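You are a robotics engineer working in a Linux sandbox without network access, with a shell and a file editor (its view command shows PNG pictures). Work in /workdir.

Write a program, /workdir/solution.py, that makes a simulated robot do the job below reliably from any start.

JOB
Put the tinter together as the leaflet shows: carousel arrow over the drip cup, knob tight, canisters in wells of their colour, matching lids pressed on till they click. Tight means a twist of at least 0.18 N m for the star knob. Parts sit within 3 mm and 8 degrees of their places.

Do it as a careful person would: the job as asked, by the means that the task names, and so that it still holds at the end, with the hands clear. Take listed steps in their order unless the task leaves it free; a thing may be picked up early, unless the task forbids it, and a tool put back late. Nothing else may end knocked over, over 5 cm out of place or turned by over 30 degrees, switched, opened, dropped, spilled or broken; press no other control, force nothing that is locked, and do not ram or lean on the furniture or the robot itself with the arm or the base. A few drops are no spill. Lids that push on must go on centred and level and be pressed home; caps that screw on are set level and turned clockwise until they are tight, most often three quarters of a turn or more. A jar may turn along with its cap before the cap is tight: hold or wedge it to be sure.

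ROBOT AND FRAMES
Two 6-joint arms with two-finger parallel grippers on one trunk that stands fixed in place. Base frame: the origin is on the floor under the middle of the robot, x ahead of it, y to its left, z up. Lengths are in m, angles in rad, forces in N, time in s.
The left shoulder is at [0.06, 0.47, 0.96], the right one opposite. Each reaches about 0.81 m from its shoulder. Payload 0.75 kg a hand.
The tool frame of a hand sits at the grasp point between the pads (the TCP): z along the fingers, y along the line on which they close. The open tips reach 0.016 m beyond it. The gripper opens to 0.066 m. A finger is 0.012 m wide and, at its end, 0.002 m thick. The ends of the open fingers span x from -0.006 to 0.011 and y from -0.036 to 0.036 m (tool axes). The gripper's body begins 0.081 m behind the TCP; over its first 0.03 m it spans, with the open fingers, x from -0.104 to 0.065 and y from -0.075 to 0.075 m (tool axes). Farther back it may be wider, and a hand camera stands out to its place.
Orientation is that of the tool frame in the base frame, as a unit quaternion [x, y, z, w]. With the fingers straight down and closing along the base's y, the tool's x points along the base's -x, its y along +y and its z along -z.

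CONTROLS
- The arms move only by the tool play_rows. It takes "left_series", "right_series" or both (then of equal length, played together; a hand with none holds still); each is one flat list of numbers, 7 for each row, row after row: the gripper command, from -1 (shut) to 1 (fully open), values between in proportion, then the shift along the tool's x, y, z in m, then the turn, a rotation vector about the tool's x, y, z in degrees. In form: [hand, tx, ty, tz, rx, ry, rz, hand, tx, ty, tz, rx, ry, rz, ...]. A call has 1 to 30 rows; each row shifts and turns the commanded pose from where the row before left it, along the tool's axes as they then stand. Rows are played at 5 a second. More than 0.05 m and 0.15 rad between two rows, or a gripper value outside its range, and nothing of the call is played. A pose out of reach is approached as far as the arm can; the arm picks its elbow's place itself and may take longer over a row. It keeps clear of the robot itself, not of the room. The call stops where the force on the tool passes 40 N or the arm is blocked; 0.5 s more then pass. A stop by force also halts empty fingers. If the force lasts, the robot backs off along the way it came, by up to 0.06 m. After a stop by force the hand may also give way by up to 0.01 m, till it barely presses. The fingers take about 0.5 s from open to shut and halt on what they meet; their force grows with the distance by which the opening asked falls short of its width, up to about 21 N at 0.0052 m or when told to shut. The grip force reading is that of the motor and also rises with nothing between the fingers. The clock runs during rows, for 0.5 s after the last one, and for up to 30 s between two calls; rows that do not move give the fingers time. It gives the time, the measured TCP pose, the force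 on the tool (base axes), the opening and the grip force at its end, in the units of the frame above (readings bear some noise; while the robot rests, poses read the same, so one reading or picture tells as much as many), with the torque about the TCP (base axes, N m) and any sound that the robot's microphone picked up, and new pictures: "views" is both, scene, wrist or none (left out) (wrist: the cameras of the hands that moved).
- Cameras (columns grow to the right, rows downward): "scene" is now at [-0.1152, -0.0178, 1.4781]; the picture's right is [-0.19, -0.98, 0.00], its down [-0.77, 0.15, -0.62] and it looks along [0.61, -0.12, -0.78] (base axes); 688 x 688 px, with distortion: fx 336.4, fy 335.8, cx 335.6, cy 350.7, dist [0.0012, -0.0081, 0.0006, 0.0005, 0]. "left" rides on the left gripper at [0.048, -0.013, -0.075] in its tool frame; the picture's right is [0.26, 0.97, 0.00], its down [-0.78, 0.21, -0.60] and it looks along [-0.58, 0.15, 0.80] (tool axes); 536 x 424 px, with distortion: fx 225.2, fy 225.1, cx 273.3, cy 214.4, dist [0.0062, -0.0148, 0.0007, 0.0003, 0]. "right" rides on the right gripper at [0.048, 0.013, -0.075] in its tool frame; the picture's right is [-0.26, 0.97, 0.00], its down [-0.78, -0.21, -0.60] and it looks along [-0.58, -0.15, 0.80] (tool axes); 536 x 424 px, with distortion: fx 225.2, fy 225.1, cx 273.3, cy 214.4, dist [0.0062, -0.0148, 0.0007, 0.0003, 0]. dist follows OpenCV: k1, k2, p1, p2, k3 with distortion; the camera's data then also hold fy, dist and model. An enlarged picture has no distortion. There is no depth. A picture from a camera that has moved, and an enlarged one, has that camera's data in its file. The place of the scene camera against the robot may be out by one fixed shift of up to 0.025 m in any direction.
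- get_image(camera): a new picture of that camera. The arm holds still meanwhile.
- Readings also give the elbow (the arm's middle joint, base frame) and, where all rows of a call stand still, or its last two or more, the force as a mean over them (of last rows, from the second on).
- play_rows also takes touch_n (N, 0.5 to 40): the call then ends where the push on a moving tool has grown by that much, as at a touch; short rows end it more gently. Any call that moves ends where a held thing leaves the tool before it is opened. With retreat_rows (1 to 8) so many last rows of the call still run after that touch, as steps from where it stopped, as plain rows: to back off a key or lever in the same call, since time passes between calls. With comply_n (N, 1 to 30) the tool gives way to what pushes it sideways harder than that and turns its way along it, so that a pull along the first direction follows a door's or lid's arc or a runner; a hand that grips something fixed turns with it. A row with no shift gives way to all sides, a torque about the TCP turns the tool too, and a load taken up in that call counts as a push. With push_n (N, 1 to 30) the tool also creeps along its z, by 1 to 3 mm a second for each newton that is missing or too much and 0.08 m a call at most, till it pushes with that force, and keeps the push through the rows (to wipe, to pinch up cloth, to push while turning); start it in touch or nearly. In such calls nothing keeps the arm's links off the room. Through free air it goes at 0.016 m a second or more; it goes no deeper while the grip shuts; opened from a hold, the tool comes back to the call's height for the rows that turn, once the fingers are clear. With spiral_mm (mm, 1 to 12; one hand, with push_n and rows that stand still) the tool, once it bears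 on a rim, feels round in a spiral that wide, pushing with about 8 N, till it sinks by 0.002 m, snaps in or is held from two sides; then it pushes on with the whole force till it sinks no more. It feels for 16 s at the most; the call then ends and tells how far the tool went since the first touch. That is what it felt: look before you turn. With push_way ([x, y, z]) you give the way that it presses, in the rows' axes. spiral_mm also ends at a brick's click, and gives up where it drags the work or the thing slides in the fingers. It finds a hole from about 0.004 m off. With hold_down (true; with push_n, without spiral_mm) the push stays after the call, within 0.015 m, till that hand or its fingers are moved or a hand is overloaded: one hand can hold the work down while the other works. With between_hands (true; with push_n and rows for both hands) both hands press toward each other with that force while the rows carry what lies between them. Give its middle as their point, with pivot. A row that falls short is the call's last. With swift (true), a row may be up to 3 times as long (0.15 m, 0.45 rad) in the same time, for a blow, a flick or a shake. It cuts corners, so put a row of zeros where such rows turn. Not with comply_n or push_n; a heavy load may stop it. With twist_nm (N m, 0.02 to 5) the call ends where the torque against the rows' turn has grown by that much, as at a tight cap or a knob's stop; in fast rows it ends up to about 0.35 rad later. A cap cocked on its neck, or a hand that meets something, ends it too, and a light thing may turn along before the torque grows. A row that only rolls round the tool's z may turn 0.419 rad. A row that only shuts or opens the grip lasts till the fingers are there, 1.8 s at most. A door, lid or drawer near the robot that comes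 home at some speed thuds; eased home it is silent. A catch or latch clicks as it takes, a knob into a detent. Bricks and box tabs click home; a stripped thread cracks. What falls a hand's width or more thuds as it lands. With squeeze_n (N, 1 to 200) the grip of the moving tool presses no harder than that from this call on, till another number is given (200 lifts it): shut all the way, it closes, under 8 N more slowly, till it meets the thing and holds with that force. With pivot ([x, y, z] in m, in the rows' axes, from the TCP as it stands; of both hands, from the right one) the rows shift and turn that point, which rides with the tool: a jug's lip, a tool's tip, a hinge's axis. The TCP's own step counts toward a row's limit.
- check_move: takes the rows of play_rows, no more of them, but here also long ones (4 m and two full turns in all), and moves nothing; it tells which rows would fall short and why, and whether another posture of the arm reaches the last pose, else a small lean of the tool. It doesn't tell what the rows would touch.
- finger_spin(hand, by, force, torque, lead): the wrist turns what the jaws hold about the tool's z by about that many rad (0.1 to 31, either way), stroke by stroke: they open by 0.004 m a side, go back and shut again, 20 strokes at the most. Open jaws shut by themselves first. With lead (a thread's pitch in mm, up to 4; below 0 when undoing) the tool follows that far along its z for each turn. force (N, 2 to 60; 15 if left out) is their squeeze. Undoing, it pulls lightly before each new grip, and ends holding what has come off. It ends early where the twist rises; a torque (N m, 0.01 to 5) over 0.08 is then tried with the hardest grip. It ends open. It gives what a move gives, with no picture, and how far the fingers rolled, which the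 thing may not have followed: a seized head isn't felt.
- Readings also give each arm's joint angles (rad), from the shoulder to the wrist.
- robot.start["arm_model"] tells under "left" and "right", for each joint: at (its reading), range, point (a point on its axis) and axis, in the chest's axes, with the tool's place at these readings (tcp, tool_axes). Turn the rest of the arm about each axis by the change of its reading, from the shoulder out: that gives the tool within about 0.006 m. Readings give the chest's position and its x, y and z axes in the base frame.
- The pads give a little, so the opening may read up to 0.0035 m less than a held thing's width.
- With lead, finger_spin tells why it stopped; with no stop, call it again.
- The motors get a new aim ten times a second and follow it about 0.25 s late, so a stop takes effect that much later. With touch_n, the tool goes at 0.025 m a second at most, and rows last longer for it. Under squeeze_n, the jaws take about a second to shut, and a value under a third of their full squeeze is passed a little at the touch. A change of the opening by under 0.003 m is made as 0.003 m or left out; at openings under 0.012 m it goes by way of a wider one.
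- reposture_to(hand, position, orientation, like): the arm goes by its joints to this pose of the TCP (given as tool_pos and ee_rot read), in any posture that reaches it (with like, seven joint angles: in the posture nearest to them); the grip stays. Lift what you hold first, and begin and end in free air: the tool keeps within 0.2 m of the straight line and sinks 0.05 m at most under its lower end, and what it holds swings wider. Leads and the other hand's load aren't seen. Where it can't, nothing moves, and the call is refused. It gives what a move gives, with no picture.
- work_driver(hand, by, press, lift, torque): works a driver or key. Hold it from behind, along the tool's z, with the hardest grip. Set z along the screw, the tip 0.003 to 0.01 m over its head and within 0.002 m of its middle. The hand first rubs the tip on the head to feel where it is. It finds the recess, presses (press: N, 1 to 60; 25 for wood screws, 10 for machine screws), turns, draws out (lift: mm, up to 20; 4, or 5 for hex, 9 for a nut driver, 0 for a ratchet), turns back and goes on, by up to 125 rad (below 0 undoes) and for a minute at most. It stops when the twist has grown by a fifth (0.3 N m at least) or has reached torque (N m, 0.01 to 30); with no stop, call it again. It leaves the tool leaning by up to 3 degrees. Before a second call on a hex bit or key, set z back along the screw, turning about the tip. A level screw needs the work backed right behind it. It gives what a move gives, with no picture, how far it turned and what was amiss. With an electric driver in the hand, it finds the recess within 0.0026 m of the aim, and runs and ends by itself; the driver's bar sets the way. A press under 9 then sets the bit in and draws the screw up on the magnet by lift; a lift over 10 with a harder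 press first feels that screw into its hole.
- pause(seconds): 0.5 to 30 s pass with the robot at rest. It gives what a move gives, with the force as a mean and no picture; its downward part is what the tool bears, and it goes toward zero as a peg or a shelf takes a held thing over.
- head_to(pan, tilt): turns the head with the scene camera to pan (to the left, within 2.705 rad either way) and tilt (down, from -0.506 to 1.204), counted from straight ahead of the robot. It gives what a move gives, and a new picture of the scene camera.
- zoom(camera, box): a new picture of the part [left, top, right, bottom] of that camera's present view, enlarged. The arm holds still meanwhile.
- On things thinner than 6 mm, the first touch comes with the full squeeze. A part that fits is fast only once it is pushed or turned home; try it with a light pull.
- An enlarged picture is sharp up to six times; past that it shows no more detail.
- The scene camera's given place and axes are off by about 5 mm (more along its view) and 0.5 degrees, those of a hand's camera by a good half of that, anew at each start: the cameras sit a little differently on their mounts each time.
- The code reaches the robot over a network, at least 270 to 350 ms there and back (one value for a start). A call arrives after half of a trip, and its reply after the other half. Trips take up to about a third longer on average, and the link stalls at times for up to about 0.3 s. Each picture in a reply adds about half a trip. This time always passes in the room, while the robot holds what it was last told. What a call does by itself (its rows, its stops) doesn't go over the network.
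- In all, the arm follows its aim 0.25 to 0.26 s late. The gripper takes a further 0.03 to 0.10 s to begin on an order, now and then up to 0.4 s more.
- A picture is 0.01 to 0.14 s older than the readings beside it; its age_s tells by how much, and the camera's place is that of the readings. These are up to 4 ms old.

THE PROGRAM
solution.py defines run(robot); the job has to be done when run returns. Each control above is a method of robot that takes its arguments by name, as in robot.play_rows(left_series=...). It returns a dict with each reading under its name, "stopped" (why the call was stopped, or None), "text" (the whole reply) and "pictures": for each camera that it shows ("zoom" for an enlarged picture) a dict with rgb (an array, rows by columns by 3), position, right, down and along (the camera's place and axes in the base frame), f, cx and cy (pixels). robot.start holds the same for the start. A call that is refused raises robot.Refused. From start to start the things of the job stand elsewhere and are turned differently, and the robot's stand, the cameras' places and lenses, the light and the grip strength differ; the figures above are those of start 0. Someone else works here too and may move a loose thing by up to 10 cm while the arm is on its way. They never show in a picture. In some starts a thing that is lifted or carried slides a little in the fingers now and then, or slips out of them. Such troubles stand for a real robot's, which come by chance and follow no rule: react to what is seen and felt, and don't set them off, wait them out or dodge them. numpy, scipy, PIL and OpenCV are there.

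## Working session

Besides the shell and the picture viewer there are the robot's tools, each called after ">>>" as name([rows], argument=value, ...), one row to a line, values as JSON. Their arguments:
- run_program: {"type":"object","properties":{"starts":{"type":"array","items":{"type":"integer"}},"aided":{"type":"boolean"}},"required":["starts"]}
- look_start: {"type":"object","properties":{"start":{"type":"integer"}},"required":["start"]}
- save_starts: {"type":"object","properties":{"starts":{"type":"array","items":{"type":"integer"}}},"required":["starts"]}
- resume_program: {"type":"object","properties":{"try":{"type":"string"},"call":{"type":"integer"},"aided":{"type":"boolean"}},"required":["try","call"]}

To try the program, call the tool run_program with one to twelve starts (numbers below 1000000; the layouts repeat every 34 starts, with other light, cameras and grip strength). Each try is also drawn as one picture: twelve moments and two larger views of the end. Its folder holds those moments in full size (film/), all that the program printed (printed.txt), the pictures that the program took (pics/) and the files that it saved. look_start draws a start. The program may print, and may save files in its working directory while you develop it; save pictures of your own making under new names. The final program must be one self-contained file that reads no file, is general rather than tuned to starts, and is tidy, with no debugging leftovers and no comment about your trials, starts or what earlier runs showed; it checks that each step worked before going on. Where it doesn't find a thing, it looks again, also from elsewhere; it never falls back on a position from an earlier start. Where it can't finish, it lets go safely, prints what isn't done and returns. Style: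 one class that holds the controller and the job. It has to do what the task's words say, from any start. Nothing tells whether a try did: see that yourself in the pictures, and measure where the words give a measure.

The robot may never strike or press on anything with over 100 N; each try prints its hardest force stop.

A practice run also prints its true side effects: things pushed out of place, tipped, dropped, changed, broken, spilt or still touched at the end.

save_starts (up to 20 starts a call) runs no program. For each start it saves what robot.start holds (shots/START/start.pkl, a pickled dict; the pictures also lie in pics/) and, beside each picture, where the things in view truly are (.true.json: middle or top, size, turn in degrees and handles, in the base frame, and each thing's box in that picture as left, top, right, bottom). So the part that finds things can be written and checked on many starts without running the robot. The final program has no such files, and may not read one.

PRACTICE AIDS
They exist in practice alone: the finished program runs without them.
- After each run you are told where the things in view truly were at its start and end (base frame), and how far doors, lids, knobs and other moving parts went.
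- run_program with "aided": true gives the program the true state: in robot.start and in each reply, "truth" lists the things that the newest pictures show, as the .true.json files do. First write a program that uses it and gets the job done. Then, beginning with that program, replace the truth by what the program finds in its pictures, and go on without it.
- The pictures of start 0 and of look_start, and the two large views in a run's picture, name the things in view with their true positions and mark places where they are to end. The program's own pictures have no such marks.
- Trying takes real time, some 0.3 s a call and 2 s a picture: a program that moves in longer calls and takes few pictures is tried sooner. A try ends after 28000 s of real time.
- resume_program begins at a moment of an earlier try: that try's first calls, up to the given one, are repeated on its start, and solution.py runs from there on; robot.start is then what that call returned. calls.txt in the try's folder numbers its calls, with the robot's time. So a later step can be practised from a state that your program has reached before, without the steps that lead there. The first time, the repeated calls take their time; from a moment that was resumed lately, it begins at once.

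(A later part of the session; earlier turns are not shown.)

>>> run_program(starts=[105,139])

```text
start 105: the program ran to its end; ended at 82 s after 56 calls; force stops 0; side effects: none; picture: runs/012_start105/film.png
truly, at the start (base frame, m): drip cup middle [0.382, 0.379, 0.756], turned -105.0 degrees; tinter carousel middle [0.564, 0.251, 0.757], turned -89.0 degrees; brass spacer middle [0.506, 0.408, 0.744], turned -94.0 degrees; red tint canister middle [0.362, -0.301, 0.777], turned 12.0 degrees; tint stirrer middle [0.643, -0.166, 0.794], turned -31.0 degrees; pump plunger middle [0.743, -0.211, 0.799], turned -96.0 degrees; yellow tint canister middle [0.338, -0.035, 0.777], turned 38.0 degrees; tint stirrer middle [0.607, -0.235, 0.794], turned -16.0 degrees; pump plunger middle [0.737, -0.261, 0.799], turned -96.0 degrees; blue tint canister middle [0.418, -0.418, 0.777], turned 6.0 degrees; tint stirrer middle [0.656, -0.324, 0.794], turned -13.0 degrees; pump plunger middle [0.732, -0.311, 0.799], turned -96.0 degrees; green tint canister middle [0.44, -0.16, 0.777], turned -34.0 degrees; tint stirrer middle [0.602, -0.397, 0.794], turned 31.0 degrees; pump plunger middle [0.726, -0.361, 0.799], turned -96.0 degrees; star knob middle [0.57, 0.436, 0.754], turned -72.0 degrees
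truly, at the end (base frame, m): drip cup middle [0.382, 0.379, 0.756], turned -105.0 degrees; tinter carousel middle [0.564, 0.249, 0.757], turned -89.0 degrees; brass spacer middle [0.506, 0.408, 0.744], turned -94.0 degrees; red tint canister middle [0.362, -0.301, 0.777], turned 12.0 degrees; tint stirrer middle [0.643, -0.166, 0.794], turned -31.0 degrees; pump plunger middle [0.743, -0.211, 0.799], turned -96.0 degrees; yellow tint canister middle [0.338, -0.035, 0.777], turned 38.0 degrees; tint stirrer middle [0.607, -0.235, 0.794], turned -16.0 degrees; pump plunger middle [0.737, -0.261, 0.799], turned -96.0 degrees; blue tint canister middle [0.418, -0.418, 0.777], turned 6.0 degrees; tint stirrer middle [0.656, -0.324, 0.794], turned -13.0 degrees; pump plunger middle [0.732, -0.311, 0.799], turned -96.0 degrees; green tint canister middle [0.44, -0.16, 0.777], turned -34.0 degrees; tint stirrer middle [0.602, -0.397, 0.794], turned 31.0 degrees; pump plunger middle [0.726, -0.361, 0.799], turned -96.0 degrees; star knob middle [0.57, 0.436, 0.754], turned -72.0 degrees
]
8 t5 mount right [-0.8 1.1 0.2 1.1 -0.7 0.4] 0.52
9 t5     look [19.9 -6.0 11.3 63.5 -60.2 -21.7] [('red lid', 27, 0.44), ('blue lid', 28, 0.43), ('spacer', 22, 0.32), ('rack', 28, 0.36)]
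9 t5   travel 0 0
12 t26     look [5.3 7.3 4.1 -1.7 1.1 2.6] [('base', 97, 0.43)]
14 t28     look [-0.3 0.4 -0.6 2.5 -0.0 -0.8] 
16 t33 width 35.00 [0.9 -0.6 -0.2 -1.4 -4.1 1.0]
17 t34 3 1.00 w 35.00 27.00 [4.9, -0.1, -5.7]
18 t34     look [0.0 -0.2 0.2 -0.6 -0.1 0.1] held 460 0.73 [0.9 -0.3 -0.5 -3.9 -5.2 9.0] 
19 t36 6 2.73 w 35.00 27.30 [4.1, 0.0, -6.5]
20 t36     look [0.0 -0.0 0.0 -0.0 0.0 0.0] held 460 0.73 [0.0 0.0 -0.0 -0.2 0.2 -0.1] 
21 t38 9 5.23 w 35.00 27.50 [1.7, -0.9, -5.8]
22 t38     look [0.0 0.0 -0.0 0.0 0.1 0.1] held 460 0.74 [-0.0 0.0 0.0 0.0 -0.0 0.3] 
23 t40 14 10.22 w 35.00 27.00 [3.1, -0.2, -5.9]
24 t40     look [0.0 0.0 -0.6 -1.9 0.9 1.3] held 460 0.72 [0.0 -0.0 -0.0 -0.0 0.1 -0.1] 
25 t43 22 17.77 w 35.00 27.70 [3.3, -1.4, -6.6]
26 t43     look [0.4 0.6 -0.2 0.0 1.6 0.5] held 460 0.70 [0.0 -0.0 -0.0 -0.0 -0.2 -0.1] 
27 t45 35 29.89 w 35.00 27.30 [3.1, 0.6, -5.6]
28 t45     look [-0.5 0.3 -0.1 -3.1 0.0 -0.5] held 460 0.70 [-0.0 -0.0 -0.0 0.0 0.1 0.1] [('base', 64, 0.44)]
29 t48 45 41.11 w 35.00 27.30 [0.6, 0.0, -5.6]
30 t48     look [0.2 0.4 0.3 -1.2 -0.5 1.9] held 459 0.73 [-0.0 -0.0 0.0 0.1 0.1 0.2] [('base', 91, 0.43)]
35 t55     look [0.1 0.2 0.2 2.0 1.9 0.1] [('base', 98, 0.4)]
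37 t57     look [-0.1 -0.1 -0.0 -0.3 -0.6 -0.0] 
39 t61 width 35.00 [0.2 0.0 0.5 -0.6 -2.3 -0.1]
40 t62 3 0.39 w 35.00 26.80 [3.6, -0.5, -5.3]
41 t62     look [-0.0 0.1 -0.1 0.2 0.0 -0.0] held 466 0.75 [0.3 -0.1 0.1 -3.2 -3.6 1.2] 
42 t65 6 2.80 w 35.00 26.60 [4.2, -0.9, -6.3]
43 t65     look [0.0 -0.0 0.1 -0.2 0.0 0.1] held 467 0.75 [0.0 0.0 -0.0 -0.2 0.1 0.0] 
44 t67 9 5.59 w 35.00 26.90 [2.2, -0.6, -6.4]
45 t67     look [-0.0 0.0 -0.0 0.1 -0.1 -0.1] held 467 0.77 [0.0 0.0 -0.0 -0.1 0.1 -0.0] 
46 t69 14 11.06 w 35.00 27.30 [1.3, -0.7, -5.9]
47 t69     look [0.8 -0.1 0.3 0.1 1.0 2.4] held 468 0.75 [-0.0 -0.0 0.0 0.1 0.0 0.1] [('base', 24, 0.42)]
48 t71 22 18.82 w 35.00 26.90 [4.0, -0.8, -6.2]
49 t71     look [-0.6 0.4 -0.7 -0.6 0.9 -0.1] held 468 0.73 [0.0 0.0 -0.0 -0.1 -0.1 -0.0] 
50 t74 35 32.12 w 35.00 27.00 [1.0, 0.0, -6.1]
51 t74     look [-0.4 0.7 0.6 -1.4 1.3 0.6] held 468 0.75 [-0.0 -0.0 -0.0 0.1 -0.0 0.1] [('base', 68, 0.44)]
52 t76 45 41.92 w 35.00 26.90 [0.0, 0.3, -6.0]
53 t76     look [0.0 0.2 0.2 0.8 1.0 3.1] held 467 0.73 [-0.0 0.0 -0.0 -0.0 0.2 -0.1]

start 139: the program ran to its end; ended at 76 s after 56 calls; force stops 0; side effects: none; picture: runs/012_start139/film.png
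truly, at the start (base frame, m): drip cup middle [0.382, 0.379, 0.756], turned -105.0 degrees; tinter carousel middle [0.564, 0.251, 0.757], turned -89.0 degrees; brass spacer middle [0.506, 0.408, 0.744], turned -94.0 degrees; red tint canister middle [0.362, -0.301, 0.777], turned 12.0 degrees; tint stirrer middle [0.643, -0.166, 0.794], turned -31.0 degrees; pump plunger middle [0.743, -0.211, 0.799], turned -96.0 degrees; yellow tint canister middle [0.338, -0.035, 0.777], turned 38.0 degrees; tint stirrer middle [0.607, -0.235, 0.794], turned -16.0 degrees; pump plunger middle [0.737, -0.261, 0.799], turned -96.0 degrees; blue tint canister middle [0.418, -0.418, 0.777], turned 6.0 degrees; tint stirrer middle [0.656, -0.324, 0.794], turned -13.0 degrees; pump plunger middle [0.732, -0.311, 0.799], turned -96.0 degrees; green tint canister middle [0.44, -0.16, 0.777], turned -34.0 degrees; tint stirrer middle [0.602, -0.397, 0.794], turned 31.0 degrees; pump plunger middle [0.726, -0.361, 0.799], turned -96.0 degrees; star knob middle [0.57, 0.436, 0.754], turned -72.0 degrees
truly, at the end (base frame, m): drip cup middle [0.382, 0.379, 0.756], turned -105.0 degrees; tinter carousel middle [0.565, 0.25, 0.757], turned -90.0 degrees; brass spacer middle [0.506, 0.408, 0.744], turned -94.0 degrees; red tint canister middle [0.362, -0.301, 0.777], turned 12.0 degrees; tint stirrer middle [0.643, -0.166, 0.794], turned -31.0 degrees; pump plunger middle [0.743, -0.211, 0.799], turned -96.0 degrees; yellow tint canister middle [0.338, -0.035, 0.777], turned 38.0 degrees; tint stirrer middle [0.607, -0.235, 0.794], turned -16.0 degrees; pump plunger middle [0.737, -0.261, 0.799], turned -96.0 degrees; blue tint canister middle [0.418, -0.418, 0.777], turned 6.0 degrees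; tint stirrer middle [0.656, -0.324, 0.794], turned -13.0 degrees; pump plunger middle [0.732, -0.311, 0.799], turned -96.0 degrees; green tint canister middle [0.44, -0.16, 0.777], turned -34.0 degrees; tint stirrer middle [0.602, -0.397, 0.794], turned 31.0 degrees; pump plunger middle [0.726, -0.361, 0.799], turned -96.0 degrees; red canister lid middle [0.498, -0.248, 0.748], turned -95.0 degrees
t5 mount left [-5.7 3.0 3.7 1.3 -1.9 -2.9] 0.65
7 t5     look [-29.8 3.1 -1.8 26.7 -17.7 -18.8] [('base', 98, 0.44)]
8 t5 mount right [0.5 -1.3 -1.6 0.8 -1.1 1.3] 0.62
9 t5     look [-18.7 -7.5 11.0 60.6 -61.1 -16.9] [('blue lid', 28, 0.43), ('spacer', 23, 0.35)]
9 t5   travel 0 0
12 t24     look [0.7 -3.9 -6.8 7.6 8.6 -1.0] 
14 t26     look [-0.2 0.1 -0.4 -0.6 -0.3 -0.0] 
16 t30 width 35.70 [0.1 -1.3 -1.4 -3.3 -1.4 -4.0]
17 t31 3 0.30 w 35.70 21.20 [4.7, -0.4, -5.4]
18 t31     look [0.0 0.0 0.0 0.0 0.0 0.0] held 447 0.68 [-0.1 -1.1 0.1 -5.5 -2.2 -3.1] 
19 t33 6 3.79 w 35.70 21.10 [4.7, -1.1, -5.9]
20 t33     look [0.0 0.0 0.0 0.0 0.0 0.0] held 446 0.67 [-0.0 -0.0 -0.0 0.3 -0.2 -0.0] 
21 t35 9 5.98 w 35.70 20.70 [3.5, -0.7, -5.9]
22 t35     look [0.0 0.0 0.0 0.0 0.0 0.0] held 446 0.69 [-0.0 0.0 -0.0 0.0 -0.3 -0.1] 
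23 t37 14 10.37 w 35.70 21.10 [1.0, 0.2, -5.5]
24 t37     look [0.2 0.7 0.5 0.7 -0.4 -0.2] held 446 0.70 [-0.0 -0.0 -0.0 0.0 0.0 0.1] 
25 t39 22 18.55 w 35.70 21.00 [0.9, -0.2, -6.3]
26 t39     look [-0.5 -0.4 -1.0 -0.7 -0.3 -0.6] held 446 0.69 [0.0 0.0 0.0 0.0 -0.7 0.3] 
27 t42 35 32.03 w 35.70 21.10 [0.8, -0.5, -5.8]
28 t42     look [-0.1 -0.3 0.5 -1.2 -0.6 1.1] held 446 0.66 [0.0 0.0 0.0 -0.0 0.1 0.0] [('spacer', 34, 0.44)]
29 t44 45 40.07 w 35.70 21.00 [0.1, 0.1, -5.6]
30 t44     look [-0.2 -0.2 0.3 3.6 1.2 0.9] held 444 0.70 [-0.0 -0.0 -0.0 0.6 1.0 0.1] [('spacer', 39, 0.41)]
35 t50     look [-0.3 0.0 0.3 -1.9 -0.0 -6.5] 
37 t52     look [-0.1 0.2 -0.1 -0.7 1.4 0.3] 
39 t56 width 35.70 [-0.5 0.4 -0.5 1.4 4.0 -1.4]
40 t58 3 1.00 w 35.70 21.00 [3.0, -1.6, -5.0]
41 t58     look [0.0 0.0 0.0 0.0 0.0 0.0] held 444 0.70 [-0.3 -0.1 0.1 -5.5 -2.6 -0.2] 
42 t59 6 3.79 w 35.70 21.30 [4.1, -0.1, -6.6]
43 t59     look [0.0 0.0 0.0 0.0 0.0 0.0] held 443 0.70 [-0.0 -0.0 -0.0 0.2 -0.2 -0.1] 
44 t61 9 5.69 w 35.70 20.90 [4.8, -0.5, -6.1]
45 t61     look [0.0 0.0 0.0 0.0 0.0 0.0] held 441 0.70 [0.0 0.0 0.0 -0.1 -0.1 -0.1] 
46 t64 14 8.98 w 35.70 21.00 [1.9, -0.6, -6.2]
47 t64     look [0.1 -0.0 -0.0 -0.1 -0.1 -0.2] held 443 0.70 [0.0 0.0 -0.0 -0.1 0.4 -0.2] 
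48 t66 22 18.72 w 35.70 20.70 [4.5, -1.6, -6.4]
49 t66     look [0.0 0.1 0.0 -1.0 0.1 0.7] held 443 0.69 [0.0 0.0 0.1 -0.0 -1.5 0.6] 
50 t68 35 31.20 w 35.70 21.20 [0.5, 0.5, -5.3]
51 t68     look [-0.7 -0.1 -0.4 4.1 0.3 -6.6] held 441 0.66 [-0.0 -0.0 -0.1 0.2 1.7 -0.4] 
52 t70 45 41.45 w 35.70 20.40 [-0.3, 1.0, -5.7]
53 t70     look [0.5 -0.2 0.3 1.6 1.6 2.6] held 441 0.70 [-0.0 -0.0 0.0 0.5 0.0 0.1]
```

```bash
cd /workdir && wc -l src/*.py dev/*.py && cat src/a_head.py src/b_shapes.py
```

```text
   92 src/a_head.py
  127 src/b_shapes.py
  281 src/c_vision.py
  166 src/d_search.py
  153 src/e_arm.py
   65 src/f_plan.py
  228 src/g_robot.py
  128 src/h_job.py
   26 dev/bench_search.py
   53 dev/bundle.py
   12 dev/data.py
   40 dev/dims.py
   61 dev/harness.py
   26 dev/plan_test.py
 1458 total
"""Assembles the carousel tinter.

The scene camera maps the table by fitting edge models of the parts to its pictures. Each part is
taken with a leaning hand whose camera looks straight down past the fingers; that camera measures
the held part against its seat, so the arm's own errors drop out.
"""
from itertools import combinations, islice, product
from types import SimpleNamespace

import cv2
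import numpy as np
from scipy.linalg import block_diag
from scipy.ndimage import distance_transform_edt
from scipy.spatial import ConvexHull
from scipy.spatial.transform import Rotation

MM = 1e-3
DEG = np.pi / 180
TABLE_Z = 0.74
UP = np.array([0.0, 0.0, 1.0])
Record = type('Record', (SimpleNamespace,), {'__eq__': object.__eq__, '__ne__': object.__ne__, '__hash__': object.__hash__})


# ---------------------------------------------------------------- poses

def pose(position=(0, 0, 0), turn=None):
    """4 x 4 pose from a position and a rotation matrix."""
    out = np.eye(4)
    out[:3, 3] = position
    if turn is not None:
        out[:3, :3] = turn
    return out


def rotation(vector):
    return cv2.Rodrigues(np.asarray(vector, float))[0]


def rotation_vector(matrix):
    return Rotation.from_matrix(matrix[:3, :3]).as_rotvec()


def upright(position, yaw=0.0):
    return pose(position, rotation(UP * yaw))


def inverse(frame):
    return pose(-frame[:3, :3].T @ frame[:3, 3], frame[:3, :3].T)


def carry(frame, points):
    return np.asarray(points) @ frame[:3, :3].T + frame[:3, 3]


def nudged(frame, step, pivot=None):
    """The pose turned by step[3:] about the pivot (its own origin by default), shifted by step[:3]."""
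    pivot = frame[:3, 3] if pivot is None else pivot
    turn = rotation(step[3:])
    return pose(pivot + turn @ (frame[:3, 3] - pivot) + step[:3], turn @ frame[:3, :3])


def shifted(frame, shift):
    return pose(frame[:3, 3] + shift, frame[:3, :3])


def step_between(start, goal):
    """The step for which nudged(start, step) is the goal."""
    return np.r_[goal[:3, 3] - start[:3, 3], rotation_vector(goal[:3, :3] @ start[:3, :3].T)]


def yaw_of(frame):
    return np.arctan2(frame[1, 0] - frame[0, 1], frame[0, 0] + frame[1, 1])


def tilt_of(frame):
    return np.arccos(np.clip(frame[2, 2], -1, 1))


def wrapped(angle, period=2 * np.pi):
    return (angle + period / 2) % period - period / 2


def spread(x, y, z, roll, pitch, yaw, axes=np.eye(3), lever=np.zeros(3)):
    """Root of a pose's covariance, from standard deviations in mm and degrees along the axes.

    The lever leads from the point about which it may turn to its origin."""
    root = block_diag(axes, axes) * [x * MM, y * MM, z * MM, roll * DEG, pitch * DEG, yaw * DEG]
    root[:3] += np.cross(root[3:].T, lever).T
    return root


FIXED = spread(0, 0, 0, 0, 0, 0)

# ---------------------------------------------------------------- shapes of the parts (mm)

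PAINT = {
    'table': (176, 147, 102), 'base': (108, 124, 130), 'disc': (47, 46, 46), 'black': (26, 20, 15),
    'white': (236, 228, 212), 'orange': (243, 118, 28), 'brass': (160, 115, 25), 'steel': (150, 145, 140),
    'rod': (136, 110, 66), 'wood': (190, 148, 80), 'screw': (100, 88, 82), 'bore': (10, 9, 9),
    'shaded': (155, 144, 120), 'mirror': (98, 76, 40), 'paper': (215, 210, 195),
    'red': (192, 30, 12), 'green': (28, 124, 54), 'blue': (18, 80, 168), 'yellow': (242, 188, 12)}
WELL_ANGLES = {'green': 45 * DEG, 'red': 135 * DEG, 'blue': -45 * DEG, 'yellow': -135 * DEG}
TURN_PERIOD = {'canister': 360 * DEG, 'stirrer': 180 * DEG, 'knob': 60 * DEG}
WELL_RADIUS, BARREL_OFFSET, RING_OFFSET, RACK_PITCH = 60.0, 36.0, -90.0, 50.0


def lathe(*profile, at=(0, 0), gap=(0, 0)):
    """A turned solid. Each (radius, height, paint, shade) also colours the face up to the next one;
    gap is the direction and half width of a sector that is left out."""
    return 'lathe', profile, at, gap


def prism(corners, bottom, top, paint, shade=0.7):
    """A convex upright prism, corners anticlockwise; shade is that of its sides."""
    return 'prism', np.array(corners, float), (bottom, top), (paint, shade)


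def block(corners, paint):
    """The convex solid round these corners."""
    return 'block', np.array(corners, float), None, paint


def oblong(x0, x1, y0, y1, angle=0.0):
    return np.array([(x0, y0), (x1, y0), (x1, y1), (x0, y1)]) @ rotation(UP * angle)[:2, :2].T


def shape(*solids):
    """Tables of faces and edges, in metres, for ray casting and edge matching."""
    faces, colours, circles, prisms, lines = [], [], [], [], []
    for kind, outline, where, more in solids:
        if kind == 'lathe':
            sector = [np.cos(more[0]), np.sin(more[0]), np.cos(more[1]) if more[1] else 2.0]
            circles += [[*np.array([*where, r, z]) * MM, *sector] for r, z, *_ in outline if r]
            for (r0, z0, paint, shade), (r1, z1, *_) in zip(outline, outline[1:]):
                faces.append([*np.array([*where, r0, z0, r1, z1]) * MM, *sector])
                colours.append(np.array(PAINT[paint]) * shade)
            continue
        if kind == 'block':
            hull = ConvexHull(outline * MM)
            prisms.append((hull.equations[:, :3], -hull.equations[:, 3], np.tile(PAINT[more], (hull.nsimplex, 1))))
            lines += [outline[list(pair)] * MM for pair in {p for s in hull.simplices for p in combinations(sorted(s), 2)}]
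            continue
        low, high = (np.c_[outline, np.full(len(outline), z)] * MM for z in where)
        normals = np.cross(np.roll(low, -1, 0) - low, UP)
        normals = np.vstack([normals / np.linalg.norm(normals, axis=1)[:, None], UP, -UP])
        offsets = np.sum(normals * np.vstack([low, high[0], low[0]]), 1)
        prisms.append((normals, offsets, np.outer([more[1]] * len(low) + [1, more[1]], PAINT[more[0]])))
        lines += list(zip(high, np.roll(high, -1, 0)))
        if where[1] - where[0] > 1:
            lines += list(zip(low, np.roll(low, -1, 0))) + list(zip(low, high))
    circles, lines = np.array(circles).reshape(-1, 7), np.array(lines).reshape(-1, 2, 3)
    rims = np.vstack([circles[:, [0, 1, 3]] + np.outer(circles[:, 2], way) for way in ((1, 1, 0), (-1, -1, 0))])
    extent = np.vstack([rims, lines.reshape(-1, 3)])
    low, high = extent.min(0), extent.max(0)
    return Record(faces=np.array(faces).reshape(-1, 9), colours=np.array(colours).reshape(-1, 3), circles=circles,
                  prisms=prisms, lines=lines, middle=(low + high) / 2, half=(high - low) / 2,
                  reach=np.linalg.norm(high - low) / 2)


def carousel_solids():
    yield lathe((0, 0, 'disc', .6), (114, 0, 'disc', .55), (114, 6, 'disc', 1), (18, 6, 'disc', .55),
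                (18, 34, 'disc', 1.1), (8.4, 34, 'bore', 1), (8.4, 0))
    yield prism([(-82, 13.3), (-108, 0), (-82, -13.3)], 6, 6.2, 'white')
    for paint, angle in WELL_ANGLES.items():
        at = WELL_RADIUS * np.array([np.cos(angle), np.sin(angle)])
        yield lathe((27, 6, paint, .7), (27, 17, paint, 1), (23.3, 17, paint, .7), (23.3, 6), at=at, gap=(angle, 42 * DEG))
        yield lathe((23.3, 6.4, paint, .85), (0, 6.4), at=at)
        for y0, y1 in ((11, 13.8), (-13.8, -11)):
            yield prism(oblong(90, 103, y0, y1, angle), 6, 17, paint, 0.85)


def base_solids():
    yield prism(oblong(-124.7, 69.8, -64.8, 64.8), 0, 6, 'base', 0.8)
    yield lathe((32, 6, 'base', 1.1), (22.6, 22, 'base', .85), (22.6, 64, 'base', .6), (45, 64, 'base', .9),
                (45, 70, 'base', 1), (8, 70, 'steel', .55), (8, 105.8, 'steel', 1.3), (6, 108, 'steel', .4),
                (3.8, 108, 'steel', 1.1), (3.8, 125, 'steel', .6), (0, 125))
    yield lathe((26.7, 6, 'base', .65), (26.7, 12.7, 'base', 1.12), (23.2, 12.7, 'base', .65), (23.2, 6), at=(RING_OFFSET, 0))
    yield lathe((3.5, 70, 'steel', .55), (3.5, 76.6, 'steel', 1.3), (0, 76.6), at=(-33, 0))
    for at in oblong(-113, 59, -53, 53):
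        yield lathe((3.6, 6.3, 'screw', 1), (0, 6.3), at=at)


def canister_solids(paint):
    yield lathe((0, 0, 'shaded', 1), (23, 0, 'shaded', 1), (23, 25.6, paint, .8), (23, 57.4, 'white', .88),
                (23, 73.8, 'white', 1), (20.4, 73.8, 'shaded', .65), (20.4, 4, 'shaded', .17), (0, 4))
    yield lathe((0, 0, 'mirror', 1), (9.8, 0, 'mirror', 1), (9.8, 58, 'steel', 1), (6.9, 58, 'bore', 1), (6.9, 3, 'bore', 1),
                (0, 3), at=(BARREL_OFFSET, 0))


FINGER = np.array([(-1, 0, 16.8), (8.9, 0, 16.8), (8.9, 2, 16.8), (-1, 2, 16.8), (20.2, 25.7, -39), (19, 5.4, -36),
                   (-26.2, 7, -54), (-26.2, 28, -54)])
KNUCKLE = np.array([(19, 5, -36), (20.2, 26, -39), (28, 27, -46), (28, 5, -46), (28, 29, -68), (28, 4, -68),
                    (-26.2, 6.5, -54), (-26.2, 4, -68), (-26.2, 29, -68)])
STAR = [(16.3 * np.cos(a * DEG), 16.3 * np.sin(a * DEG)) for k in range(0, 360, 60) for a in (k - 7, k + 7)]
SHAPES = {
    'base': shape(*base_solids()),
    'carousel': shape(*carousel_solids()),
    'cup': shape(lathe((0, 0, 'white', .7), (22.8, 0, 'white', .85), (22.8, 32, 'white', 1), (20.4, 32, 'white', .55),
                       (20.4, 4.5, 'white', .35), (0, 4.5))),
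    'spacer': shape(lathe((8.3, 0, 'brass', .5), (15, 0, 'brass', .6), (15, 9, 'brass', 1), (8.3, 9, 'brass', .6), (8.3, 0))),
    'knob': shape(lathe((0, 0, 'black', 1), (12.4, 0, 'black', 1), (12.4, 16)), prism(STAR, 16, 27.4, 'black', 1)),
    'stirrer': shape(lathe((0, 0, 'black', 1), (19.4, 0, 'black', 1), (19.4, 4.4, 'black', 1), (5, 4.4, 'black', 1),
                           (5, 105, 'black', 1), (2.5, 108, 'black', 1), (0, 108)),
                     prism(oblong(-16.6, 16.6, -1.5, 1.5), 4.4, 44, 'black', 1)),
    'plunger': shape(lathe((0, 0, 'rod', 1), (6.4, 0, 'rod', 1), (6.4, 88.5, 'orange', .7), (9.4, 88.5, 'orange', .9),
                           (9.4, 104.2, 'orange', 1), (7.7, 106, 'orange', 1), (0, 106))),
    'finger': shape(block(FINGER, 'black')),
    'other finger': shape(block(FINGER * [1, -1, 1], 'black')),
    'leaflet': shape(block([(x, y, z) for y in (-210, 210) for x, z in ((0, 0), (151, 264), (156, 261), (5, 0))], 'paper')),
    'rack': shape(prism(oblong(-18, 18, -102.4, 102.4), 0, 30, 'wood', 0.7))}
for _paint in WELL_ANGLES:
    SHAPES[_paint + ' canister'] = shape(*canister_solids(_paint))
    SHAPES[_paint + ' lid'] = shape(lathe((6.1, 0, _paint, .5), (19.8, 0, _paint, .5), (19.8, 6, _paint, .5), (24, 6, _paint, .7),
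                                          (24, 16, _paint, 1), (6.1, 16, _paint, .4), (6.1, 0)))


def body(name, frame):
    return Record(name=name, kind=name.split()[-1], shape=SHAPES[name], pose=frame, seat=None, seen=0, support=0.0)
```

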